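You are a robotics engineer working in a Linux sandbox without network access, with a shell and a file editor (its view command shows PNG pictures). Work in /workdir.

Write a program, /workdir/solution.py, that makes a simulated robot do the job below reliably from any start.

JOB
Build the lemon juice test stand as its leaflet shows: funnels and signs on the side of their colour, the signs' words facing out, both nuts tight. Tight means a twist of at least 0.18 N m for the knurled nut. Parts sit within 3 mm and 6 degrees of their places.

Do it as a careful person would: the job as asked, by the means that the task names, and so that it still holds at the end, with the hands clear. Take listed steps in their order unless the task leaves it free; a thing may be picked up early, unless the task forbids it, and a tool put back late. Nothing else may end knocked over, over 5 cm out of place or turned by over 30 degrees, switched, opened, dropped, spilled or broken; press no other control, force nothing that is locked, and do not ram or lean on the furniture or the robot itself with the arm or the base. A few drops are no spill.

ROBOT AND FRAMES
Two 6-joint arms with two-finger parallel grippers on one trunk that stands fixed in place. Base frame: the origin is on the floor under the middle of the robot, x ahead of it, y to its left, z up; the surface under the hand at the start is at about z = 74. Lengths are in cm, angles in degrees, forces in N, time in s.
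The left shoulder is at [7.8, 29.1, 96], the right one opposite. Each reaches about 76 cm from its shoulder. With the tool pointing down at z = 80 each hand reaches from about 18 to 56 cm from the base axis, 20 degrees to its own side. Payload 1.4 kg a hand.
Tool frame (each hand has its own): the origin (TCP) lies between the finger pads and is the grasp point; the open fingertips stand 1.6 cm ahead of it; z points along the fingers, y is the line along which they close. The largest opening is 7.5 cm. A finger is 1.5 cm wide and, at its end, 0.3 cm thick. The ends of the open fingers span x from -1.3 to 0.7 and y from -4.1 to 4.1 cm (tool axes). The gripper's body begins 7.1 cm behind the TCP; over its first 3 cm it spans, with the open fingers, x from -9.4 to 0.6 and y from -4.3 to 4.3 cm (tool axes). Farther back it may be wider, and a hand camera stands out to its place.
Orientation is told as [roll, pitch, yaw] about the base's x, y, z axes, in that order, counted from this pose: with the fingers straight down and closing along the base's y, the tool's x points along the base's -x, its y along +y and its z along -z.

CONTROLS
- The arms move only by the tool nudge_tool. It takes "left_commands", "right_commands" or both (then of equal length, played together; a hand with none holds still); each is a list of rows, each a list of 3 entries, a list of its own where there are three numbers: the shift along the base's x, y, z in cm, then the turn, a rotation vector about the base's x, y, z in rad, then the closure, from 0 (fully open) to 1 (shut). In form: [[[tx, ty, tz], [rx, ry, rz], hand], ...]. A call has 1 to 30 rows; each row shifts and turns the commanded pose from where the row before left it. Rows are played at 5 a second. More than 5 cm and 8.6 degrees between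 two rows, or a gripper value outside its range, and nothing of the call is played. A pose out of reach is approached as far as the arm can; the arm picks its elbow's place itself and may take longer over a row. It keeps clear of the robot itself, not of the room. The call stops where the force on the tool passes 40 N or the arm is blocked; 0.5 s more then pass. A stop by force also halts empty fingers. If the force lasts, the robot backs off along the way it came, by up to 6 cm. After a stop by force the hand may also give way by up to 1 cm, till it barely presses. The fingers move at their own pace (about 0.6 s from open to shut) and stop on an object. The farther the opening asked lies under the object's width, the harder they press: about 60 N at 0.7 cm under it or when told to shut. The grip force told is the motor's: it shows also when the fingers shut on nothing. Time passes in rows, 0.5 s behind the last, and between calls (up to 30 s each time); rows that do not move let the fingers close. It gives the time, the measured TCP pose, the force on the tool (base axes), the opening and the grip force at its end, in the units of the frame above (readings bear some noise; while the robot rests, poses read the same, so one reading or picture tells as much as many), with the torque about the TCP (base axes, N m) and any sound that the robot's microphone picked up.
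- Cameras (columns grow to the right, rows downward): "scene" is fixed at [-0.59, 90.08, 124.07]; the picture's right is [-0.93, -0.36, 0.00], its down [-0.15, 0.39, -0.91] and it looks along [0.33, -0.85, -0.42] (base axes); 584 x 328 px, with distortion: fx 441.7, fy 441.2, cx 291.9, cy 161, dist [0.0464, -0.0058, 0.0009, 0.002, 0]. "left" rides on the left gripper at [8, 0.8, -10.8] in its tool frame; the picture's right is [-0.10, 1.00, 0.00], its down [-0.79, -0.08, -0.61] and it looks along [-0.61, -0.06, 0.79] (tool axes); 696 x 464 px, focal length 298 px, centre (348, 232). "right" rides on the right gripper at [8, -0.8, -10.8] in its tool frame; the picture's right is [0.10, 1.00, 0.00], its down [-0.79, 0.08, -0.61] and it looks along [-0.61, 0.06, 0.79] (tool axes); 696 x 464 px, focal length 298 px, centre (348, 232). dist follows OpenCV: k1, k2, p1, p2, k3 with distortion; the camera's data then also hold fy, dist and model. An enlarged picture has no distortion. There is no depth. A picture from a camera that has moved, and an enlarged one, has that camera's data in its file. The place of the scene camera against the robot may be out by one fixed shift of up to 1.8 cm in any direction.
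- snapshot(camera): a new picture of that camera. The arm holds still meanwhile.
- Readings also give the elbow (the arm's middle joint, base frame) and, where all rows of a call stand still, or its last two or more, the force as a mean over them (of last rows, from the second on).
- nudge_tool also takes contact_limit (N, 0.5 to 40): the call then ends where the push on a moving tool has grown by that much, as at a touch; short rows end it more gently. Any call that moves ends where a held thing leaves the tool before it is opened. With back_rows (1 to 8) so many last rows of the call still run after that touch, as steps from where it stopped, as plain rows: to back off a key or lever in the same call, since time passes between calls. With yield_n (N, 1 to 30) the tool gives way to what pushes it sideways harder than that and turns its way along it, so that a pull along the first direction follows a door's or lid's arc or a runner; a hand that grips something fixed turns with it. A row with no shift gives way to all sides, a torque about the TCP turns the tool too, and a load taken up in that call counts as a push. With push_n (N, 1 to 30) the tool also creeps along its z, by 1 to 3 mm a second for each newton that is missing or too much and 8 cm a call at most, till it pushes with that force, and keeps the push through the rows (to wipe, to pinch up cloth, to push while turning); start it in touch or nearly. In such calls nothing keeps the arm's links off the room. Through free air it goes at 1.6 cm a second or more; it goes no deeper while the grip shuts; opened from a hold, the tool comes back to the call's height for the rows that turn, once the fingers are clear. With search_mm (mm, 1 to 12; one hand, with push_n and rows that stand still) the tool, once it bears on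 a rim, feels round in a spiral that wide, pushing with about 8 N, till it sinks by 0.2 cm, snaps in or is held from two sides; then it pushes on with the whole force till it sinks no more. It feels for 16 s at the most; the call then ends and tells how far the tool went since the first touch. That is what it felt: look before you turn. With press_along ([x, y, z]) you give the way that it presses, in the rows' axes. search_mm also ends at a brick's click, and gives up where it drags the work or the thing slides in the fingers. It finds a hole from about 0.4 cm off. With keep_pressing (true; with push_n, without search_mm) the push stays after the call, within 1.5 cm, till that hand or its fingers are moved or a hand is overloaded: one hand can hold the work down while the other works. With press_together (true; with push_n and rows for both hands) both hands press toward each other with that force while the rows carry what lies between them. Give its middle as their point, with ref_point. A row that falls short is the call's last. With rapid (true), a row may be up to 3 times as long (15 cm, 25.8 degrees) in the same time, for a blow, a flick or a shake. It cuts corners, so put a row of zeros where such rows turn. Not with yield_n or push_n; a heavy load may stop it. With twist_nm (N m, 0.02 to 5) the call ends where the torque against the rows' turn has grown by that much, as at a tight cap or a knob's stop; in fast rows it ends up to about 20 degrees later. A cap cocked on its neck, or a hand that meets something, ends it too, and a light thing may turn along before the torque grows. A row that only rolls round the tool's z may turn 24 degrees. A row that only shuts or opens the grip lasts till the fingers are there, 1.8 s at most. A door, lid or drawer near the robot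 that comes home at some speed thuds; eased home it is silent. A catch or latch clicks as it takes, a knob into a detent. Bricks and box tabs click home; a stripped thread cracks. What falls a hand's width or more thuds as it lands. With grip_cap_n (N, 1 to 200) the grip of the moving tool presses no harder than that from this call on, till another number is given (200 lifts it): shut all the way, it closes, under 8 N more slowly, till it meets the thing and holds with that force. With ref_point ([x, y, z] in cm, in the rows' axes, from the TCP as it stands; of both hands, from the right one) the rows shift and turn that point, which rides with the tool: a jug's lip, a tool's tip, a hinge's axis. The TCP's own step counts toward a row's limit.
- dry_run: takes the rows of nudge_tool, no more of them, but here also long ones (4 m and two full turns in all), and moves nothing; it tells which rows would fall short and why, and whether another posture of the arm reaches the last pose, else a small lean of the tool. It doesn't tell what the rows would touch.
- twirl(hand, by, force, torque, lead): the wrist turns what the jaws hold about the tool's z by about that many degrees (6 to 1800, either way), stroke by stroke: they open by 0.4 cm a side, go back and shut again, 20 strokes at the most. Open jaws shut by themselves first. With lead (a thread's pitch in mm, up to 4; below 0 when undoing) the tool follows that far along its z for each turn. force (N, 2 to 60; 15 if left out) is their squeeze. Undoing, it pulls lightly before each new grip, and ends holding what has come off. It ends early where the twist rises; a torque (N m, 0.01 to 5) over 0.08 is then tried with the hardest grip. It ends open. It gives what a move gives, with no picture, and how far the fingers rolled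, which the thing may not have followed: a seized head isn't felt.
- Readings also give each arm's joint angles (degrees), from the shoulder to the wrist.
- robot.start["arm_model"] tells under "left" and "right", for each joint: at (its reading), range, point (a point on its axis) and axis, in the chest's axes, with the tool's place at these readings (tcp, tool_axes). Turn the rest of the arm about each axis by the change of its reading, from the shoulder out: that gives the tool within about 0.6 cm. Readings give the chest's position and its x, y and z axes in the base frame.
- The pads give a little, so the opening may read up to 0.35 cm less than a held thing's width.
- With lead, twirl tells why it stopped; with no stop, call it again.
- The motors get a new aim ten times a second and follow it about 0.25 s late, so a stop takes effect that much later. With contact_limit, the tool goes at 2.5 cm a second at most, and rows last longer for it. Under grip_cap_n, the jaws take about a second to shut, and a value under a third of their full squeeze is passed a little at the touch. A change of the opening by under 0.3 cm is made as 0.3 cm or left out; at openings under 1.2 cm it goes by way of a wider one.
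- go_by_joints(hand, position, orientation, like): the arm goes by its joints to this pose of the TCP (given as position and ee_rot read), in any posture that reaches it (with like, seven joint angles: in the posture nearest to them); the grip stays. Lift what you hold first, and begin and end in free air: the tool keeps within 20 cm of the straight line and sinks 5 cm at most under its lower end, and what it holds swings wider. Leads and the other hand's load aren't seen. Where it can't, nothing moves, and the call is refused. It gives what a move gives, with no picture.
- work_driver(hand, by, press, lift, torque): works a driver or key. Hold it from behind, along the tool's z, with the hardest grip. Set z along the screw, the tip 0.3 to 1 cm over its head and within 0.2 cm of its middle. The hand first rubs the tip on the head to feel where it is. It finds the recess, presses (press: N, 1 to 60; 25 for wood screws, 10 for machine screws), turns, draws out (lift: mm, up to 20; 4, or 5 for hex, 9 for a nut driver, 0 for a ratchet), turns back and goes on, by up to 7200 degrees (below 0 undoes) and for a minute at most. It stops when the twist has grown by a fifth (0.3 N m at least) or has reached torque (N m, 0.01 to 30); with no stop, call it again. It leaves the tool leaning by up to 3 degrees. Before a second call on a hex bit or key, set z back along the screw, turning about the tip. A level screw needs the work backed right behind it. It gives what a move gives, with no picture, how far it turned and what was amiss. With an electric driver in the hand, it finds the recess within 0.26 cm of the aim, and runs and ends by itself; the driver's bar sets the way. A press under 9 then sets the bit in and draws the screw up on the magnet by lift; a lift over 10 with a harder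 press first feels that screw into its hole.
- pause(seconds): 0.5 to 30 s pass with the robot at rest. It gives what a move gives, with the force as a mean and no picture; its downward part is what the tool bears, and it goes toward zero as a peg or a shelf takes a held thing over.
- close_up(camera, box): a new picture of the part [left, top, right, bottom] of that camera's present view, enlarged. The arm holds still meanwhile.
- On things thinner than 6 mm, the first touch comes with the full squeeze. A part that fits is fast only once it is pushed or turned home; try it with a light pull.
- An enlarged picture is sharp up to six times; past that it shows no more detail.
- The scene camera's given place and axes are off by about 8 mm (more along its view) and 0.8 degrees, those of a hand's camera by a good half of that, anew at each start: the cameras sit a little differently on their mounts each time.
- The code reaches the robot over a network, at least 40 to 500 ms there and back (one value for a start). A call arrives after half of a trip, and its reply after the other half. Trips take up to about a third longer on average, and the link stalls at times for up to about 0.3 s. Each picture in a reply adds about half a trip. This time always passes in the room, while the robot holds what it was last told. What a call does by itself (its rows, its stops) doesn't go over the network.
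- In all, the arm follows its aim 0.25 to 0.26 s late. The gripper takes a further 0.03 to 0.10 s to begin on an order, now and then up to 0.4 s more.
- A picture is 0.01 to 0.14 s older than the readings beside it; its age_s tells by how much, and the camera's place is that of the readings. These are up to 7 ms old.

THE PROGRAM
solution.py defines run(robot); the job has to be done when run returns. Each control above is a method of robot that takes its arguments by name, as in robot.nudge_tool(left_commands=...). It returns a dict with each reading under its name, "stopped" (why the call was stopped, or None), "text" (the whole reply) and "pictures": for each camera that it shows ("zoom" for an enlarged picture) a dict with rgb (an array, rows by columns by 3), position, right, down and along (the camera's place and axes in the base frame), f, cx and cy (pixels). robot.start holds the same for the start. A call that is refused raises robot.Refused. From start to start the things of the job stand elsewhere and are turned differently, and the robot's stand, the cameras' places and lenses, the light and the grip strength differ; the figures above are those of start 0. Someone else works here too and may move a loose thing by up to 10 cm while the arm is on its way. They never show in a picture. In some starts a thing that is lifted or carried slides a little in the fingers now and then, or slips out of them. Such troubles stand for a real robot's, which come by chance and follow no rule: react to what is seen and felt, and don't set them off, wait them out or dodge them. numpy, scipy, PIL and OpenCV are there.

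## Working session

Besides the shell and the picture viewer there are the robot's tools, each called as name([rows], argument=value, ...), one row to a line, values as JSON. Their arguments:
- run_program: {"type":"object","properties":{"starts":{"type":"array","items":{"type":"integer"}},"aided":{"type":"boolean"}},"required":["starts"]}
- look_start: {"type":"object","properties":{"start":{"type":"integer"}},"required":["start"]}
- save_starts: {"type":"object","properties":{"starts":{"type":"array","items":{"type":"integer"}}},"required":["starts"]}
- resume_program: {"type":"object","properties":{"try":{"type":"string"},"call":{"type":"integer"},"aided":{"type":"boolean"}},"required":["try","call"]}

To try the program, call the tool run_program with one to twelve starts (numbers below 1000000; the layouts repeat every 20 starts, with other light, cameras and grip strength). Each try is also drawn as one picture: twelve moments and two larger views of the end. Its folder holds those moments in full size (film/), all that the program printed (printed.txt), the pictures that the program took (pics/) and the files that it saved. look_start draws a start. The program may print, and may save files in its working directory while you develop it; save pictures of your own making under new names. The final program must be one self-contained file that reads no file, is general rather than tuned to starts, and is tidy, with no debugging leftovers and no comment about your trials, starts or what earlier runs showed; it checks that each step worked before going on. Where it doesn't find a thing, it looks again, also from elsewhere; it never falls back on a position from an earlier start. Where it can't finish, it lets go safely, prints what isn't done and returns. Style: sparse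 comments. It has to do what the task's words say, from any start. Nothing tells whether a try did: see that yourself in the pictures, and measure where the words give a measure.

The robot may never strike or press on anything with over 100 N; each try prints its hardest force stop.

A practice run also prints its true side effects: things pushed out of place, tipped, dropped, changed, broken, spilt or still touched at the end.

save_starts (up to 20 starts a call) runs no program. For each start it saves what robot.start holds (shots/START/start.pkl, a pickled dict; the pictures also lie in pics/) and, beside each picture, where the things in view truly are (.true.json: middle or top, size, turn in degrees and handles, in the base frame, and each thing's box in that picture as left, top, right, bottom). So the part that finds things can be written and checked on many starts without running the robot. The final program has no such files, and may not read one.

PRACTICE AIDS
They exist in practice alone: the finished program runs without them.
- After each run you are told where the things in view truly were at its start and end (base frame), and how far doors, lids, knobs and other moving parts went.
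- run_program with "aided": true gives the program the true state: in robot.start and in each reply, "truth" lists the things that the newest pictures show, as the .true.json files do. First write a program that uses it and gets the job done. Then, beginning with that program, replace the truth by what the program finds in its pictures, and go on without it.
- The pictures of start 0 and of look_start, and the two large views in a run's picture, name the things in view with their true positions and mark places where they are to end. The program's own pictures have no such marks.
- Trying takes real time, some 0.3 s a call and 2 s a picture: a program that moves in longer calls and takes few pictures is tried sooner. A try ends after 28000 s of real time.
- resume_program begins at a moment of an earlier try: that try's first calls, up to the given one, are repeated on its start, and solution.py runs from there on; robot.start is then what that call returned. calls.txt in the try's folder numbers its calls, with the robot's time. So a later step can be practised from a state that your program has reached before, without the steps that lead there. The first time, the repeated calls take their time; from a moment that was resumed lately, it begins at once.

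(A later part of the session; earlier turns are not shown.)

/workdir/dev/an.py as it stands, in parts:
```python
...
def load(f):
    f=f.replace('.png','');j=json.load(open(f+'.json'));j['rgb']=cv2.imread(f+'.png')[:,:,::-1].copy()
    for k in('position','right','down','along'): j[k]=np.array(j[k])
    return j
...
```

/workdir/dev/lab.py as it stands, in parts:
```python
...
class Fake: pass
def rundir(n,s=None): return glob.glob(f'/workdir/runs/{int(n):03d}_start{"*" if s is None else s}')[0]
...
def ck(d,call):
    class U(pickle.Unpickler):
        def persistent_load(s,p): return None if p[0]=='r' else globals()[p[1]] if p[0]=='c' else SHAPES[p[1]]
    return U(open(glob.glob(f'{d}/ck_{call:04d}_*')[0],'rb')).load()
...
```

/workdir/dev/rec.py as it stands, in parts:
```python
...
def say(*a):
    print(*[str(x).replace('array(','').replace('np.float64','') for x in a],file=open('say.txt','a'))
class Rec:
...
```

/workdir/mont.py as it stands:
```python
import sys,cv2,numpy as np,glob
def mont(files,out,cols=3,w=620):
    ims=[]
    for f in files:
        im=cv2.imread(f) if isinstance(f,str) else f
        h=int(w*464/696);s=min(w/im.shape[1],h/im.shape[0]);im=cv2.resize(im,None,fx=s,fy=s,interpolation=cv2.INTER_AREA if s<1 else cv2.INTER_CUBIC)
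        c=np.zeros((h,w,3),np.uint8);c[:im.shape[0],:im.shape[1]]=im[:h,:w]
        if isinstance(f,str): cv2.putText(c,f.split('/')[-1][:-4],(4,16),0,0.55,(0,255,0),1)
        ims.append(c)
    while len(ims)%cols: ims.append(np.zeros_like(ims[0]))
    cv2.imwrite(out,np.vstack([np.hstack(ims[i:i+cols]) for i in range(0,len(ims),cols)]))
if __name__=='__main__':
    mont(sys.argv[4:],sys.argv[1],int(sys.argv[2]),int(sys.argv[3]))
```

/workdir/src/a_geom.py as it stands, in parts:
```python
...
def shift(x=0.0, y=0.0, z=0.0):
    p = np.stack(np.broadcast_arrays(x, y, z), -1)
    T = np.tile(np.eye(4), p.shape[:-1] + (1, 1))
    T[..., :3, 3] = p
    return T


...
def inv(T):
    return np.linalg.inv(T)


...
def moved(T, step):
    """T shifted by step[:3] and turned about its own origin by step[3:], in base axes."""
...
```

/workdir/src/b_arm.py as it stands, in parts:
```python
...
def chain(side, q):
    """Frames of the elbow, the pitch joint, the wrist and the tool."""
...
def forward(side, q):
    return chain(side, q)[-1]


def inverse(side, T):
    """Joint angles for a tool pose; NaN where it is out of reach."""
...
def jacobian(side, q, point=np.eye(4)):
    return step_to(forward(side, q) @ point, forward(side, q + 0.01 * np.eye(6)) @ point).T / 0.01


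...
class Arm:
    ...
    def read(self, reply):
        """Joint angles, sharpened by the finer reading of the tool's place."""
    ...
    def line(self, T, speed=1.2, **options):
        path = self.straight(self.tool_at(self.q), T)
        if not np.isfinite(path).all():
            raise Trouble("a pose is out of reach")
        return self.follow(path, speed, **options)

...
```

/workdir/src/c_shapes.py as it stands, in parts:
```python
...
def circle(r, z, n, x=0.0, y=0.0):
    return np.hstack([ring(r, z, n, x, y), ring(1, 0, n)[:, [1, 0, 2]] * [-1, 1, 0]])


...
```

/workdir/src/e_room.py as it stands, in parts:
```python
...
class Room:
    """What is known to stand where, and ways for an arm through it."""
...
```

resume_program(try="019_start0", call=49)

```text
start 0: the program ran to its end; ended at 671 s after 357 calls; force stops 0; side effects: none; picture: runs/022_start0/film.png
truly, at the start (base frame, cm): marble slab middle [44.0, 4.0, 75.1], turned -101.0 degrees; funnel bridge middle [30.9, 4.5, 74.6], turned -90.0 degrees; square post middle [52.0, 36.6, 81.4], turned -79.0 degrees; test glass middle [27.8, 44.2, 77.8], turned -43.0 degrees; blue sign middle [47.8, 27.7, 77.7], turned -79.0 degrees; blue funnel middle [66.7, -37.2, 76.7], turned -74.0 degrees; pip sieve middle [36.3, -21.1, 75.6], turned 177.0 degrees; reamer cone middle [21.5, 0.7, 76.7], turned 163.0 degrees; square post middle [53.3, 29.5, 81.4], turned -79.0 degrees; test glass middle [27.2, 35.1, 77.8], turned 159.0 degrees; red sign middle [46.1, 36.3, 77.7], turned -79.0 degrees; red funnel middle [53.4, -21.8, 76.7], turned -118.0 degrees; pip sieve middle [30.1, -34.3, 75.6], turned -23.0 degrees; reamer cone middle [40.6, -33.1, 76.7], turned -130.0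 degrees; knurled nut middle [35.6, 23.3, 74.8], turned -103.0 degrees; knurled nut middle [23.8, 7.9, 74.8], turned 1.0 degrees
truly, at the end (base frame, cm): marble slab middle [44.0, 4.0, 75.1], turned -101.0 degrees; funnel bridge middle [45.0, 3.8, 87.0], turned -101.0 degrees; square post middle [47.3, 16.1, 81.6], turned -101.0 degrees; test glass middle [45.9, 8.9, 79.3], turned -114.0 degrees; blue sign middle [41.9, 15.3, 77.5], turned -100.0 degrees; blue funnel middle [66.7, -37.2, 76.7], turned -74.0 degrees; pip sieve middle [36.3, -21.1, 75.6], turned 177.0 degrees; reamer cone middle [21.5, 0.7, 76.7], turned 163.0 degrees; square post middle [42.6, -8.5, 81.6], turned -100.0 degrees; test glass middle [44.1, -1.4, 79.3], turned 157.0 degrees; red sign middle [37.9, -5.9, 77.5], turned -101.0 degrees; red funnel middle [53.4, -21.8, 76.7], turned -118.0 degrees; pip sieve middle [30.1, -34.3, 75.6], turned -23.0 degrees; reamer cone middle [40.6, -33.1, 76.7], turned -130.0 degrees; knurled nut middle [35.6, 23.3, 74.8], turned -103.0 degrees; knurled nut middle [23.8, 7.9, 74.8], turned 1.0 degrees
```

```bash
cd /workdir && grep -E "probe|wiggle|home|result|CK|width|found|STOP|SOUND" runs/022_start0/say.txt | cut -c1-110 | awk '{printf "%s |", $0; if ($1=="CK") print ""}' | sed 's/  */ /g'; echo; grep -A60 "bridge 0" runs/022_start0/say.txt | grep -v pulse | cut -c1-130 | head -40
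```

```text
 width 5.55 |CK 60 held 138.9 6 |
 probe [-0.02 -0.06 0.93 -0. 0.65 -0.07] | wiggle [ 0.04 -0.01 0.52 -0.09 0.57 0.01] | home [ 0.08 -0.01 -0.11 -0.11 0.46 -0.04] | result [ 0.02 -0.05 0.21 0.66 0.15 1.06] |CK 86 sign1 180.6 26 |
 width 5.57 |CK 98 held 200.1 35 |
 probe [-0.03 -0.12 0.86 -0.87 0.54 -0.14] | wiggle [-0.06 -0.21 0.82 -0.86 0.54 -0.3 ] | probe [-0.04 -0.03 0.84 0.19 0.31 -0.1 ] | wiggle [ 0.03 0.1 0.68 0.25 0.25 -0.03] | probe [-0. -0.02 0.79 0.27 0.3 0.12] | wiggle [-0.02 -0.06 0.63 0.22 0.4 0.04] | home [ 0.03 0.01 -0.09 0.2 0.38 0.18] | result [ 0.17 -0.01 0.06 0.21 0.15 0.24] |CK 149 sign-1 264.7 70 |
 found again [25.59 26.39] | width 4.19 |CK 167 held 299.5 83 |
 probe [-0.23 0.38 0.55 0.71 0.41 0. ] | wiggle [-0.27 0.32 0.5 0.75 0.56 -0.09] | probe [-0.22 0.12 0.55 0.74 1.38 -0.04] | wiggle [-0.25 0.05 0.48 0.72 1.51 -0.07] | probe [-0.13 0. 0.55 1.34 1.4 -0.16] | wiggle [ 0.03 -0.18 0.4 1.09 1.4 -0.08] | probe [ 0.01 0.01 0.9 1.95 1.54 -0.03] | wiggle [0.01 0.06 0.86 1.98 1.64 0.01] | probe [-0.18 0.09 0.11 2.13 2.5 0.06] | home [-0.4 0.12 0. 2.52 2.89 -0.19] | result [ 0.24 -0.01 0.13 0.62 1.25 104.95] |CK 251 glass1 417.6 144 |
 width 4.29 |CK 261 held 441.8 152 |
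 probe [-0.09 0.08 0.37 -0.2 0.6 0.32] | wiggle [-0.06 0.02 -0.09 -0.13 0.74 0.28] | home [-0.12 0.04 -0.14 -0.08 0.83 0.21] | result [ 0.01 -0.06 0.02 0.02 -0.13 30.16] |CK 288 glass-1 484.9 177 |
 width 1.74 |CK 298 held 500.6 182 |
 probe [-0.04 0.01 1.53 -0.15 0.38 -0.23] | wiggle [-0.02 -0.06 0.61 -0.07 0.47 -0.27] | home [-0.02 -0.13 -0.04 -0.17 0.4 -0.32] | result [ 0.19 0.01 0.3 -0.05 -0.03 -0.25] |CK 321 post1 538.2 204 |
 width 1.73 |CK 332 held 562.8 212 |
 probe [ 0.07 -0.08 1.94 -1.03 0.21 0.22] | wiggle [ 0.12 -0.14 1.97 -1.08 0.12 0.17] | probe [-0.1 0.09 1.37 -0.37 0.87 0.49] | home [ 0.01 0.02 0.34 -0.42 0.53 0.31] | result [ 0.04 0.12 0.32 0.05 -0.27 1.05] |CK 368 post-1 608.9 237 |
 width 5.55 |CK 379 held 633.4 245 |
 probe [-0.26 0.18 1.56 0.06 2.54 -0.24] | home [-0.09 0.15 1. -0.31 1.71 -0.35] | result [ 0.11 0.82 0.94 0.1 -0.89 179.71] |CK 406 bridge0 670.5 266 |

608.9 369 bridge 0 [('left', 7, [44.01,  3.99]))]
    see bridge 0.7 122 [ 0.07 -0.25  0.3  -0.99  0.   -0.22] [0.01 0.03 0.04 0.17 0.38 0.08]
    came [-0.36 -0.22 -0.04  0.01  0.05 -0.18]
     trim 2 [-0.04 -0.04  0.05  1.35 -1.4  -0.3 ]
    width 5.55
    held bridge 0.72 114 [ 0.23  0.03 -0.09 -0.18 -1.11 -0.18] [0.01 0.02 0.03 0.13 0.54 0.07]
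    held bridge 0.65 114 [-0.03  0.    0.   -0.06  0.03  0.01] [0.01 0.02 0.03 0.14 0.4  0.08]
CK 379 held 633.4 245
    held bridge 0.71 114 [ 0.   -0.03  0.09  0.19 -0.37 -0.13] [0.01 0.02 0.03 0.14 0.43 0.08]
    see post 0.0 0 [ 0.    0.    0.    0.81 -0.26  0.  ] [inf inf inf inf inf inf]
    see post 0.0 0 [ 0.    0.    0.    0.2   0.03 -0.  ] [inf inf inf inf inf inf]
    came [0.14 0.24 2.8  0.19 0.21 0.21]
     trim 2 [-0.23 -0.11 -0.43  0.55 -0.39 -0.35]
    held bridge 0.72 114 [-0.   -0.01  0.02  0.05 -0.07 -0.01] [0.01 0.02 0.02 0.13 0.42 0.07]
    see post 0.0 0 [ 0.    0.    0.    0.81 -0.26  0.  ] [inf inf inf inf inf inf]
    see post 0.0 0 [ 0.    0.    0.    0.2   0.03 -0.  ] [inf inf inf inf inf inf]
     trim 6 [-0.12  0.1  -0.93  1.33 -0.71  0.25]
    probe [-0.26  0.18  1.56  0.06  2.54 -0.24]
    down [-0.07  0.18  1.12 -0.27  1.64 -0.2 ]
    home [-0.09  0.15  1.   -0.31  1.71 -0.35]
    held bridge 0.65 109 [ 0.05 -0.01  0.02  0.12  3.74 -0.03] [0.01 0.02 0.02 0.15 0.42 0.08]
    see post 0.89 4 [-0.07  0.02 -0.    0.8  -0.33  0.  ] [0.1  0.2  0.12 0.4  0.36 0.7 ]
    see post 0.0 0 [ 0.    0.    0.    0.2   0.03 -0.  ] [inf inf inf inf inf inf]
    see bridge 0.66 110 [-0.02  0.52 -0.25  0.57  0.06 -0.15] [0.02 0.05 0.06 0.22 0.35 0.1 ]
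    result [  0.11   0.82   0.94   0.1   -0.89 179.71]
CK 406 bridge0 670.5 266
```

```bash
cd /workdir && cat >> dev/lab.py <<'EOF'
def motion_log(d,room=None):
    """per nudge call and arm: (call, arm, commands, q before, q after)"""
    L=pickle.load(open(d+'/log.pkl','rb'));k=next(i for i,l in enumerate(L) if l)
    if room is None: r=Fake();r.start=L[k][2];room=Room(r)
    out=[]
    for i,(name,kw,r) in list(enumerate(L))[k+1:] if not k else [(i,L[i]) for i in range(k+1,len(L))]:
        if name!='nudge_tool' or 'refused' in r: continue
        for a in room.arms:
            rows=kw.get(a.name+'_commands')
            if rows:
                T=forward(a.side,a.command);C=[a.command]
                for t,w,_ in rows: T=moved(T,np.r_[t,np.degrees(w)]);C.append(inverse(a.side,T))
                q0=a.q.copy();a.read(r);a.command=a.q.copy() if r['stopped'] else C[-1];out.append((i,a,np.array(C),q0,a.q.copy()))
    return out
EOF
cat > /tmp/t5.py <<'EOF'
exec(open('/workdir/dev/lab.py').read())
M=motion_log(rundir(19))[:]+motion_log(rundir(22),ck(rundir(19),49))
im=np.full((760,1500,3),255,np.uint8)
for j in range(6):
    ox,oy=(j%3)*500,(j//3)*380
    cv2.line(im,(ox,oy+190),(ox+490,oy+190),(200,200,200))
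    for y in(-2,-1,1,2): cv2.line(im,(ox,oy+190-y*70),(ox+490,oy+190-y*70),(230,230,230))
    for i,a,C,q0,q in M:
        if a.name!='left' or len(C)<5: continue
        mv=q[j]-q0[j];last=C[-1,j]-C[max(0,len(C)-5),j]
        if abs(mv)<.25 or mv*last<=0: continue
        el,pi,wr,to=chain(1,q);r=np.hypot(*(wr[:2,3]-[6,30]))
        small=abs(mv)<2
        cv2.circle(im,(int(ox+(r-10)*11),int(oy+190-(C[-1,j]-q[j])*70)),3,((0,0,255) if mv>0 else (255,0,0)),1 if small else -1)
cv2.imwrite('v/a.png',im)
for i,a,C,q0,q in M:
    if 99<i<135 and len(C)>4: print(i,len(C)-1,'lead',C[-1]-q,'moved',q-q0)
EOF
python3 /tmp/t5.py
```

```text
102 4 lead [-0.59  1.06  1.08 -1.45 -1.37 -0.74] moved [-0.15  1.41  1.22 -2.56 -0.76 -0.4 ]
113 5 lead [-0.04  1.65  0.1  -0.05 -0.11  0.14] moved [-0.08  1.03  0.04 -0.27 -0.   -0.04]
114 8 lead [0.1  1.81 1.83 1.31 0.12 0.15] moved [-0.1   0.07  0.06 -0.02  0.01 -0.  ]
115 5 lead [-0.44 -1.75 -1.06  1.28 -1.24  0.06] moved [-0.4  -1.33 -0.3   0.99 -1.21  0.  ]
129 5 lead [ 0.02  1.64  0.06 -0.02  0.08  0.13] moved [-0.01  1.41  0.09 -0.26  0.09 -0.  ]
130 8 lead [-0.13  1.64  1.68  1.66  0.19 -0.02] moved [ 0.13  0.24  0.21 -0.39  0.    0.14]
131 5 lead [ 0.02 -1.71 -0.87  0.83  0.05 -0.7 ] moved [-0.07 -1.68 -0.46  1.53 -0.04 -0.35]
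```

View /workdir/v/a.png

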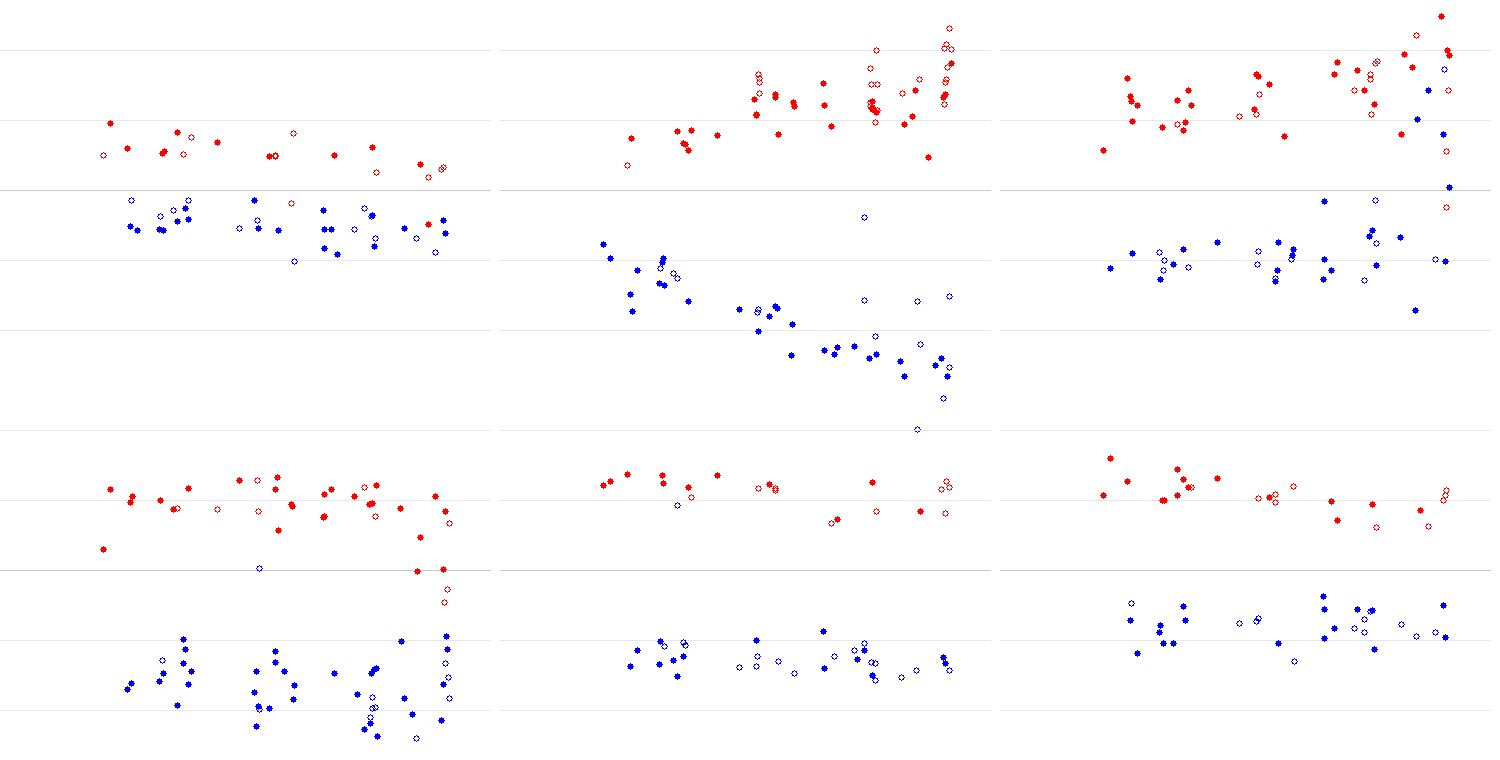

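```bash
cd /workdir && cat > /tmp/t6.py <<'EOF'
exec(open('/workdir/dev/lab.py').read())
sets=[motion_log(rundir(19))+motion_log(rundir(22),ck(rundir(19),49))+motion_log(rundir(20),ck(rundir(19),49))]+[motion_log(rundir(18,s)) for s in (8,10,13)]
def loads(q):
    a=np.radians(np.cumsum(q[1:4]));s=np.sin
    hand=forward(1,np.r_[0,q[1:]])@shift(-4.4,0,-11);p=chain(1,np.r_[0,q[1:]])[1]
    t4=(hand[0,3]-p[0,3])/100*1.2
    t3=t4+2.2*.25*s(a[1]-.24)
    t2=t3+3.4*.264*s(a[0])
    t5=(hand[1,3]-30)/100*1.0
    return np.array([0,t2,t3,t4,t5,0])
for j in range(6):
  for k,M in enumerate(sets):
    for name in('left','right'):
        R=[]
        for i,a,C,q0,q in M:
            if len(C)<5 or a.name!=name or q[2]<45: continue
            mv=q[j]-q0[j];last=C[-1,j]-C[max(0,len(C)-5),j]
            if abs(mv)<1.6 or mv*last<=0: continue
            t=loads(q)[j];w=np.sign(mv);R.append([w,w*abs(t),t,1,C[-1,j]-q[j]])
        R=np.array(R)
        if len(R)<7: continue
        x=np.linalg.lstsq(np.vstack([R[:,:4],.05*np.eye(4)]),np.r_[R[:,4],0,0,0,0],rcond=None)[0];r=R[:,4]-R[:,:4]@x
        if k==0 or name=='left': print(j,k,name,len(R),x,'rms',r.std().round(2),'t',R[:,2].min().round(2),R[:,2].max().round(2))
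EOF
python3 /tmp/t6.py
```

```text
0 0 left 36 [0.55 0.   0.   0.03] rms 0.17 t 0.0 0.0
0 0 right 18 [0.59 0.   0.   0.06] rms 0.12 t 0.0 0.0
0 1 left 13 [0.42 0.   0.   0.  ] rms 0.07 t 0.0 0.0
0 2 left 13 [0.45 0.   0.   0.04] rms 0.13 t 0.0 0.0
0 3 left 10 [ 0.48  0.    0.   -0.02] rms 0.12 t 0.0 0.0
1 0 left 72 [ 0.49  1.19 -0.45 -0.05] rms 0.19 t 0.29 1.35
1 0 right 16 [ 0.06  1.81  0.55 -0.41] rms 0.15 t 0.33 1.01
1 1 left 13 [ 0.35  1.3  -0.21  0.  ] rms 0.15 t 0.33 1.16
1 2 left 13 [ 0.3   1.6  -0.47 -0.1 ] rms 0.11 t -0.11 1.13
1 3 left 11 [ 1.04  0.61 -0.43  0.31] rms 0.13 t 0.44 1.23
2 0 left 73 [ 1.39 -0.45  5.24 -2.56] rms 0.49 t 0.42 0.59
2 0 right 15 [-0.63  2.9   0.25 -0.4 ] rms 0.25 t 0.54 0.6
2 1 left 12 [-0.02  1.76  0.51 -0.47] rms 0.22 t 0.52 0.62
2 2 left 12 [-1.51  4.56 -0.58  0.26] rms 0.21 t 0.52 0.63
2 3 left 11 [ 0.62  0.67  3.59 -2.46] rms 0.24 t 0.54 0.63
3 0 left 78 [ 1.16  2.88  1.46 -0.43] rms 0.4 t -0.01 0.09
3 0 right 16 [ 1.06 -0.6  -3.95  0.22] rms 0.2 t 0.0 0.07
3 1 left 12 [ 0.8   5.88  0.22 -0.26] rms 0.45 t -0.03 0.08
3 2 left 11 [ 1.17  4.2   1.58 -0.11] rms 0.19 t -0.03 0.1
3 3 left 9 [0.95 5.61 1.29 0.06] rms 0.16 t 0.01 0.08
4 0 left 31 [ 1.15  4.05 -2.05 -0.01] rms 0.18 t -0.04 0.04
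4 0 right 14 [ 0.97 -0.62 -0.82  0.04] rms 0.13 t -0.03 0.04
4 1 left 10 [ 1.25 -0.42 -1.52 -0.1 ] rms 0.09 t -0.03 0.04
4 2 left 12 [ 1.24 -0.33 -2.71  0.  ] rms 0.1 t -0.03 0.04
4 3 left 8 [ 1.34  1.55 -1.06  0.03] rms 0.08 t -0.02 0.04
5 0 left 39 [0.93 0.   0.   0.14] rms 0.23 t 0.0 0.0
5 0 right 18 [1.08 0.   0.   0.02] rms 0.11 t 0.0 0.0
5 1 left 13 [ 0.95  0.    0.   -0.07] rms 0.11 t 0.0 0.0
5 2 left 13 [0.96 0.   0.   0.04] rms 0.11 t 0.0 0.0
5 3 left 12 [ 0.94  0.    0.   -0.05] rms 0.16 t 0.0 0.0
```

```bash
cd /workdir && cat >> /tmp/t6.py <<'EOF'
print()
for k,M in enumerate(sets):
  for name in('left','right'):
    A=[];b=[];I=[]
    for i,a,C,q0,q in M:
        if len(C)<5 or a.name!=name: continue
        Ji=np.linalg.inv(jacobian(a.side,q));t=loads(q);fr=np.array([.48,.45+1.25*t[1],1,1.1+4*abs(t[3]),1.2,.95])
        for j in range(6):
            mv=q[j]-q0[j];last=C[-1,j]-C[max(0,len(C)-5),j]
            if abs(mv)<1.6 or mv*last<=0: continue
            e=np.eye(6)[j];A.append(np.r_[Ji[j],e*np.sign(mv)*fr[j],(e*t)[1:3]]);b.append(C[-1,j]-q[j]);I.append((i,j,q[2]))
    A=np.array(A);b=np.array(b);I=np.array(I);x=np.linalg.lstsq(A,b,rcond=None)[0];r=b-A@x
    print(k,name,x[:6],x[6:12],x[12:],[r[I[:,1]==j].std().round(2) for j in range(6)])
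    if k==0 and name=='left': print(np.array([(q3,rr) for (i,j,q3),rr in zip(I,r) if j==2 and q3<62]).T)
EOF
python3 /tmp/t6.py | sed -n '/^$/,$p' | sed 's/np.float64//g'
```

```text
0 left [-0.04  0.04 -0.    0.02 -0.16 -0.1 ] [1.08 0.98 1.13 1.05 0.99 0.97] [-0.27 -0.12] [(0.16), (0.2), (0.49), (0.64), (0.17), (0.22)]
[[49.68 50.09 51.72 48.88 49.3  52.11 56.19 48.28 59.11 60.73 45.9  49.73 32.39]
 [ 0.02 -0.53 -1.19  0.51  0.15  0.26  0.81  1.27  0.52  1.65 -1.32  1.53  1.22]]
0 right [-0.02  0.06  0.01 -0.04  0.11  0.11] [1.19 0.95 0.99 0.86 0.83 1.15] [-0.29 -0.3 ] [(0.11), (0.14), (0.23), (0.23), (0.11), (0.11)]
1 left [ 0.09 -0.03 -0.09  0.03 -0.05  0.03] [0.87 0.95 0.96 0.83 1.05 1.01] [-0.35 -0.47] [(0.12), (0.14), (0.16), (0.42), (0.1), (0.13)]
1 right [ 0.12 -0.01  0.07 -0.04 -0.21  0.08] [1.02 1.02 1.06 0.93 0.87 1.13] [-0.52  0.22] [(0.13), (0.17), (0.2), (0.16), (0.08), (0.15)]
2 left [ 0.02 -0.    0.05  0.   -0.09 -0.05] [0.93 1.08 1.08 1.04 1.03 0.99] [-0.52  0.08] [(0.13), (0.13), (0.25), (0.2), (0.12), (0.12)]
2 right [-0.01 -0.09 -0.05 -0.17  0.12 -0.07] [1.23 0.91 0.97 0.91 0.85 1.08] [-0.25 -0.56] [(0.24), (0.25), (0.36), (0.31), (0.5), (0.25)]
3 left [ 0.01 -0.02  0.12 -0.09 -0.21  0.05] [0.99 0.98 0.96 0.88 1.14 0.97] [-0.12 -0.41] [(0.14), (0.18), (0.33), (0.22), (0.14), (0.16)]
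3 right [-0.   -0.06 -0.05 -0.21 -0.01  0.04] [1.09 0.94 1.05 1.1  1.02 1.03] [-0.15 -0.66] [(0.1), (0.23), (0.39), (0.35), (0.17), (0.15)]
```

```bash
cd /workdir && ls && wc -l src/*.py dev/*.py mk.py && cat mk.py && cat src/a_geom.py src/b_arm.py
```

```text
dev
kin0.py
lay.py
mk.py
mont.py
pics
plot.py
runs
shots
show.py
solution.py
src
start0
v
   133 src/a_geom.py
   251 src/b_arm.py
   168 src/c_shapes.py
   163 src/d_vision.py
   133 src/e_room.py
   103 src/f_calib.py
   187 src/g_find.py
   152 src/h_plan.py
    76 src/i_survey.py
   158 src/j_hands.py
    74 src/k_job.py
    68 dev/an.py
   115 dev/base.py
    20 dev/e1.py
    25 dev/e2.py
    16 dev/e3.py
    29 dev/e4.py
    33 dev/e5.py
    30 dev/e6.py
    35 dev/e7.py
    13 dev/e8.py
    17 dev/g1.py
    31 dev/g2.py
    48 dev/g3.py
    14 dev/g4.py
    33 dev/g5.py
   115 dev/lab.py
    68 dev/rec.py
    26 dev/t1.py
     9 dev/t2.py
    28 dev/t3.py
    14 mk.py
  2385 total
"""python3 mk.py [final] [stop=NAME] [from=RUN:CALL[:START]] [extra.py]"""
import sys,glob,base64,zlib,re
src=''.join(open(f).read() for f in sorted(glob.glob('src/*.py')))
if 'final' in sys.argv:
    src=''.join(l for l in src.splitlines(True) if not l.rstrip().endswith('#dev')).rstrip()+'\n'
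else:
    src+='\n'+open('dev/rec.py').read()
    for a in sys.argv[1:]:
        if a.startswith('stop='): src+=f'STOP_AT={a[5:]!r}\n'
        elif a.startswith('from='):
            r,c,*s=a[5:].split(':');f=glob.glob(f'runs/{int(r):03d}_start{s[0] if s else "*"}/ck_{int(c):04d}_*.pkl')[0];print(f)
            src+=f'STATE=({int(c)},{base64.b64encode(zlib.compress(open(f,"rb").read()))!r})\n'
        else: src+=open(a).read()
compile(src,'solution.py','exec');open('solution.py','w').write(src)
"""Builds the lemon juice test stand with two soft arms and their hand cameras.

Lengths are in cm and angles in degrees; poses are 4x4 matrices in the base frame.
"""
import itertools

import cv2
import numpy as np
from scipy import ndimage
from scipy.optimize import least_squares
from scipy.spatial import ConvexHull
from scipy.spatial.transform import Rotation

TABLE = 74.0
X, Y, Z = 0, 1, 2


class Trouble(Exception):
    """A step did not work out."""


# ---------------------------------------------------------------- geometry

def turn(axis, angle):
    a = np.radians(np.asarray(angle, float))
    T = np.tile(np.eye(4), a.shape + (1, 1))
    i, j = (axis + 1) % 3, (axis + 2) % 3
    T[..., i, i] = T[..., j, j] = np.cos(a)
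    T[..., j, i], T[..., i, j] = np.sin(a), -np.sin(a)
    return T


def shift(x=0.0, y=0.0, z=0.0):
    p = np.stack(np.broadcast_arrays(x, y, z), -1)
    T = np.tile(np.eye(4), p.shape[:-1] + (1, 1))
    T[..., :3, 3] = p
    return T


def standing(x, y, z=TABLE, yaw=0.0):
    return shift(x, y, z) @ turn(Z, yaw)


def inv(T):
    return np.linalg.inv(T)


def apply(T, points):
    return np.asarray(points, float) @ np.swapaxes(T[..., :3, :3], -1, -2) + (
        T[:3, 3] if T.ndim == 2 else T[..., None, :3, 3])


def moved(T, step):
    """T shifted by step[:3] and turned about its own origin by step[3:], in base axes."""
    step = np.asarray(step, float)
    out = np.tile(T, step.shape[:-1] + (1, 1))
    out[..., :3, :3] = Rotation.from_rotvec(np.radians(step[..., 3:])).as_matrix() @ T[:3, :3]
    out[..., :3, 3] += step[..., :3]
    return out


def step_to(A, B):
    spin = Rotation.from_matrix(B[..., :3, :3] @ np.swapaxes(A[..., :3, :3], -1, -2))
    return np.concatenate([B[..., :3, 3] - A[..., :3, 3], np.degrees(spin.as_rotvec())], -1)


def norm(v):
    return np.linalg.norm(v, axis=-1)


def wrap(angle, period=360.0):
    return (angle + period / 2) % period - period / 2


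def yaw_of(T):
    return np.degrees(np.arctan2(T[..., 1, 0], T[..., 0, 0]))


def lean_of(T):
    return np.degrees(np.arccos(np.clip(T[..., 2, 2], -1, 1)))


def upright(T):
    return standing(*T[:3, 3], yaw_of(T))


def pointing(heading, tilt):
    """Tool pointing down, its tip swung forward by tilt along the heading."""
    return turn(Z, heading) @ turn(Y, 180 - np.asarray(tilt, float))


def ring(r, z, n=16, x=0.0, y=0.0):
    a = np.linspace(0, 2 * np.pi, n, endpoint=False)
    return np.stack([x + r * np.cos(a), y + r * np.sin(a), np.full(n, float(z))], 1)


class Solid:
    """A convex body, for hiding things from a camera and for keeping clear of."""

    def __init__(self, corners):
        self.corners = np.asarray(corners, float)
        hull = ConvexHull(self.corners)
        self.planes = np.unique(hull.equations.round(4), axis=0)
        self.middle = self.corners.mean(0)
        self.radius = norm(self.corners - self.middle).max()

    def distance(self, points):
        return (points @ self.planes[:, :3].T + self.planes[:, 3]).max(-1)

    def hides(self, eye, points, slack):
        at_eye = self.planes[:, :3] @ eye + self.planes[:, 3] - slack
        rate = (points - eye) @ self.planes[:, :3].T
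        t = -at_eye / np.where(np.abs(rate) < 1e-9, 1e-9, rate)
        enter = np.where(rate < 0, t, 0).max(-1)
        leave = np.where(rate >= 0, t, 1).min(-1)
        return enter < np.minimum(leave, 1)

    def skin(self, spacing):
        low, high = self.corners.min(0), self.corners.max(0)
        axes = [np.linspace(a, b, int((b - a) / spacing) + 2) for a, b in zip(low, high)]
        grid = np.stack(np.meshgrid(*axes), -1).reshape(-1, 3)
        d = self.distance(grid)
        return np.concatenate([grid[(d < 1e-3) & (d > -0.6 * spacing)], self.corners])


def block(xs, ys, zs):
    return Solid(list(itertools.product(xs, ys, zs)))


def drum(*profile):
    return Solid(np.concatenate([ring(r, z) for r, z in profile]))


# ---------------------------------------------------------------- the arms

JOINT_LOW = np.array([-140, -85, 5, -87, -87, -117.0])
JOINT_HIGH = np.array([140, 115, 172, 87, 87, 117.0])
UPPER_ARM, FOREARM, FOREARM_BEND = 26.4, np.hypot(6, 24.5), np.degrees(np.arctan2(6, 24.5))
WRIST_TO_TCP = shift(4.4, 0, 16.63)
FULL_OPENING = 7.5
FRICTION = np.array([0.35, 1.25, 0.9, 1.05, 1.0, 0.9])
BACKLASH = np.array([0.45, 0.06, 0.06, 0.06, 0.06, 0.06])
STIFFNESS = np.array([80, 80, 80, 10, 10, 10.0])
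PULSE_SLOPE = 1.8


def chain(side, q):
    """Frames of the elbow, the pitch joint, the wrist and the tool."""
    q = np.moveaxis(np.asarray(q, float), -1, 0)
    elbow = shift(6, 30 * side, 96) @ turn(Z, q[0]) @ shift(2) @ turn(Y, q[1]) @ shift(z=UPPER_ARM)
    pitch = elbow @ turn(Y, q[2]) @ shift(-6, 0, 24.5)
    wrist = pitch @ turn(Y, q[3]) @ shift(z=7.4) @ turn(X, q[4])
    return elbow, pitch, wrist, wrist @ turn(Z, q[5]) @ WRIST_TO_TCP


def forward(side, q):
    return chain(side, q)[-1]


def inverse(side, T):
    """Joint angles for a tool pose; NaN where it is out of reach."""
    w = (T @ inv(WRIST_TO_TCP))[..., :3, 3] - [6, 30 * side, 96]
    swing = np.degrees(np.arctan2(w[..., 1], w[..., 0]))
    M = turn(Z, -swing) @ T
    pitch = np.degrees(np.arctan2(M[..., 0, 2], M[..., 2, 2])) % 360
    lean = np.degrees(np.arcsin(np.clip(-M[..., 1, 2], -1, 1)))
    roll = yaw_of(turn(X, -lean) @ turn(Y, -pitch) @ M)
    x = np.hypot(w[..., 0], w[..., 1]) - 2 - 7.4 * np.sin(np.radians(pitch))
    z = w[..., 2] - 7.4 * np.cos(np.radians(pitch))
    c = (x * x + z * z - UPPER_ARM ** 2 - FOREARM ** 2) / (2 * UPPER_ARM * FOREARM)
    e = np.arccos(np.where(np.abs(c) <= 1, c, np.nan))
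    shoulder = np.degrees(np.arctan2(x, z) - np.arctan2(FOREARM * np.sin(e), UPPER_ARM + FOREARM * np.cos(e)))
    elbow = np.degrees(e) + FOREARM_BEND
    return np.stack([swing, shoulder, elbow, pitch - shoulder - elbow, lean, roll], -1)


def jacobian(side, q, point=np.eye(4)):
    return step_to(forward(side, q) @ point, forward(side, q + 0.01 * np.eye(6)) @ point).T / 0.01


def leeway(q):
    """Degrees left to the nearest joint limit, or to the stretched elbow."""
    room = np.minimum(q - JOINT_LOW, JOINT_HIGH - q).min(-1)
    return np.nan_to_num(np.minimum(room, (q[..., 2] - FOREARM_BEND - 6) / 2), nan=-99.0)


def eased(n):
    t = np.arange(1, n + 1) / n
    return t * t * (3 - 2 * t)


class Arm:
    """One arm: its readings, its calibration and moves that allow for the joints' friction."""

    def __init__(self, robot, name):
        self.robot, self.name = robot, name
        self.side = s = 1 if name == "left" else -1
        self.mount = shift(8.0, 0.77 * s, -10.77)
        axes = [[-0.0972 * s, 0.9953, -0.001], [-0.7866, -0.077 * s, -0.6126], [-0.6098, -0.0596 * s, 0.7903]]
        self.mount[:3, :3] = Rotation.from_matrix(np.transpose(axes)).as_matrix()
        self.errors = np.zeros(15)
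        self.sag = np.zeros(6)
        self.friction = FRICTION.copy()
        self.threshold = np.full((2, 6), 1.5)
        self.load = None
        self.read(robot.start)
        self.command = self.q.copy()
        self.opening = FULL_OPENING

    def read(self, reply):
        """Joint angles, sharpened by the finer reading of the tool's place."""
        j, s = reply[self.name + "_joint angles"], -self.side
        q = np.array([s * j[0], j[1], j[3], j[4], s * (j[5] - 90), s * j[6]])
        T = shift(*reply[self.name + "_position"])
        T[:3, :3] = Rotation.from_euler("xyz", reply[self.name + "_ee_rot"], degrees=True).as_matrix()
        weight = 1 / np.array([0.012] * 3 + [0.04] * 3)
        A = np.vstack([jacobian(self.side, q) * weight[:, None], np.eye(6) / 0.035])
        b = np.r_[step_to(forward(self.side, q), T @ turn(Y, 180)) * weight, np.zeros(6)]
        self.q = q + np.linalg.lstsq(A, b, rcond=None)[0]
        self.width = reply[self.name + "_grip_width"]

    def tool_at(self, q, errors=None):
        """errors: six joint offsets, the shift of the arm's foot, six for the camera's mount."""
        errors = self.errors if errors is None else errors
        return shift(*errors[6:9]) @ forward(self.side, q + errors[:6])

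    def camera_mount(self, errors=None):
        return moved(self.mount, (self.errors if errors is None else errors)[9:])

    def joints(self, T):
        return inverse(self.side, shift(*-self.errors[6:9]) @ T) - self.errors[:6]

    @property
    def posture(self):
        return self.q - BACKLASH * np.clip(self.command - self.sag - self.q, -FRICTION, FRICTION)

    @property
    def tool(self):
        return self.tool_at(self.posture)

    def rows(self, commands):
        commands = np.vstack([self.command, commands])
        commands[1:] = np.clip(commands[1:], JOINT_LOW, JOINT_HIGH)
        commands[1:, 2] = np.maximum(commands[1:, 2], FOREARM_BEND + 2)
        T = forward(self.side, commands)
        self.command = commands[-1]
        closure = float(np.clip(1 - self.opening / FULL_OPENING, 0, 1))
        return [[d[:3].tolist(), np.radians(d[3:]).tolist(), closure] for d in step_to(T[:-1], T[1:])]

    def send(self, commands, **options):
        return send({self: commands}, **options)

    def with_lead(self, path):
        """Commands that run ahead of each joint by as much as its friction holds it back."""
        commands, last, way = [], self.q.copy(), np.zeros(6)
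        lead = self.command - self.q
        for q in path:
            going = np.abs(q - last) > 0.12
            way = np.where(going, np.sign(q - last), way)
            last = np.where(going, q, last)
            lead = lead + np.clip(self.sag + way * self.friction - lead, -1.6, 1.6)
            commands.append(q + lead)
        self.way = way
        return np.array(commands)

    def learn(self, travelled):
        clear = np.abs(travelled) > 0.6
        miss = np.clip(self.command - self.q - self.way * self.friction - self.sag, -1.5, 1.5) * clear
        self.sag[1:] += 0.4 * miss[1:]
        self.friction = np.clip(self.friction + 0.2 * miss * self.way, 0.6 * FRICTION, 1.5 * FRICTION)

    def timed(self, corners, speed):
        """Rows along a joint path, easing in and out; speed is the top step in cm a row."""
        corners = np.vstack([self.q, corners])
        fine = np.concatenate([np.linspace(a, b, 6)[1:] for a, b in zip(corners[:-1], corners[1:])])
        fine = np.vstack([self.q, fine])
        T = forward(self.side, fine)
        d = step_to(T[:-1], T[1:])
        length = np.maximum.reduce([norm(d[:, :3]), 0.65 * norm(d[:, 3:]), 0.5 * np.abs(np.diff(fine, axis=0)).max(1)])
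        s = np.r_[0, np.cumsum(length + 1e-6)]
        count = int(1.5 * s[-1] / speed) + 3
        calls = -(-count // 30)
        t = np.concatenate([(k + eased(count if calls == 1 else 30)) / calls for k in range(calls)]) * s[-1]
        return np.stack([np.interp(t, s, fine[:, j]) for j in range(6)], 1)

    def follow(self, corners, speed=3.2, free=True, **options):
        path = self.timed(corners, speed)
        before = path[max(0, len(path) - 5)] if len(path) > 5 else self.q.copy()
        reply = self.send(self.with_lead(path), **options)
        if free and not reply["stopped"]:
            self.learn(path[-1] - before)
        return reply

    def straight(self, A, B):
        d = step_to(A, B)
        n = int(max(norm(d[:3]), 0.3 * norm(d[3:])) / 1.0) + 1
        return self.joints(moved(A, np.linspace(0, 1, n + 1)[1:, None] * d))

    def line(self, T, speed=1.2, **options):
        path = self.straight(self.tool_at(self.q), T)
        if not np.isfinite(path).all():
            raise Trouble("a pose is out of reach")
        return self.follow(path, speed, **options)

    def pulse(self, step):
        """Jerks each joint of the wrist just hard enough to slip by its small step."""
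        way, before = np.sign(step), self.q.copy()
        rest = np.where(way, self.q + self.sag + step / 2, self.command)
        which = (way > 0).astype(int), np.arange(6)
        self.send([rest, rest + way * self.threshold[which] + PULSE_SLOPE * step, rest])
        made = way * (self.q - before)
        say('      pulse', step[3:], self.q - before, self.threshold[which][3:]) #dev
        short = np.clip(PULSE_SLOPE * (np.abs(step) - made), -0.5, 0.5) + 0.1 * (made < 0.02)
        self.threshold[which] = np.clip(self.threshold[which] + 0.6 * short * np.abs(way), 0.6, 2.8)

    def steps_to(self, goal, point, tolerance):
        """Steps of the shoulder and the wrist that bring a point riding with the tool to the goal."""
        weight = 1 / np.array([tolerance, tolerance, 0.01, 2.0, 2.0, 15 * tolerance])
        J = jacobian(self.side, self.q, point) * weight[:, None]
        miss = step_to(self.tool @ point, goal) * weight
        options = []
        for wrist in itertools.product((0, 1), repeat=3):
            A = J * (0, 1, 0, *wrist)
            step = np.linalg.solve(A.T @ A + 0.01 * np.eye(6), A.T @ miss)
            options.append((norm(miss - A @ step) ** 2 + 1.0 * sum(wrist), step))
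        return min(options, key=lambda option: option[0])[1]

    def trim(self, goal, point, tolerance=0.035, tries=7):
        """Sets the wrist so that the shoulder alone would bring the point to the goal."""
        self.relax()
        for _ in range(tries):
            step = self.steps_to(goal, point, tolerance) * [0, 0, 0, 1, 1, 1]
            if not step.any():
                break
            self.pulse(np.clip(step, -0.9, 0.9))
        say('     trim', _, step_to(self.tool @ point, goal)) #dev

    def sink(self, depth, point):
        """Lowers by the shoulder alone; with the other joints at rest, friction can't bend the path."""
        angle = -depth / jacobian(self.side, self.q, point)[2, 1]
        lead = self.q[1] + self.sag[1] + np.sign(angle) * self.friction[1]
        commands = np.tile(self.command, (5, 1))
        commands[:, 1] = lead + angle * np.linspace(0, 1, 5)
        return self.send(commands)

    def bracing(self, force, point):
        """How far the joints must be commanded past their place for a point of the tool to exert a force."""
        J = jacobian(self.side, self.q, point)
        return np.degrees(np.degrees(J[:3]).T @ force / 100 / STIFFNESS)

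    def wiggle(self, force, point, rows=8, strength=1.3):
        """Presses down while the wrist shakes off its friction."""
        push = self.bracing(np.array([0, 0, -force]), point)
        push[1:3] += np.sign(push[1:3]) * self.friction[1:3]
        k = np.arange(rows)[:, None]
        shake = np.hstack([np.zeros((rows, 3)), np.cos(k * np.pi / 2 + np.array([0, 1, 0.5]) * np.pi / 2)])
        fade = np.minimum(1, (rows - 1 - k) / 2)
        return self.send(self.q + self.sag + push * np.minimum(1, (k + 1) / 3) + strength * fade * shake * self.friction)

    def relax(self, rows=1):
        return self.send(np.tile(self.q + self.sag, (rows, 1)))

    def grip(self, opening, force=None):
        self.opening = opening
        return self.send([self.command], **({} if force is None else {"grip_cap_n": force}))


def send(commands, **options):
    """Plays joint commands on one arm or both; a stop leaves each arm commanded where it stands."""
    count = max(len(c) for c in commands.values())
    padded = {arm: np.vstack([c, np.tile(c[-1], (count - len(c), 1))]) for arm, c in commands.items()}
    robot = next(iter(commands)).robot
    for start in range(0, count, 30):
        rows = {arm.name + "_commands": arm.rows(c[start:start + 30]) for arm, c in padded.items()}
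        reply = robot.nudge_tool(**rows, **options)
        for arm in commands:
            arm.read(reply)
            if reply["stopped"]:
                arm.command = arm.q.copy()
        if reply["stopped"]:
            break
    return reply
```

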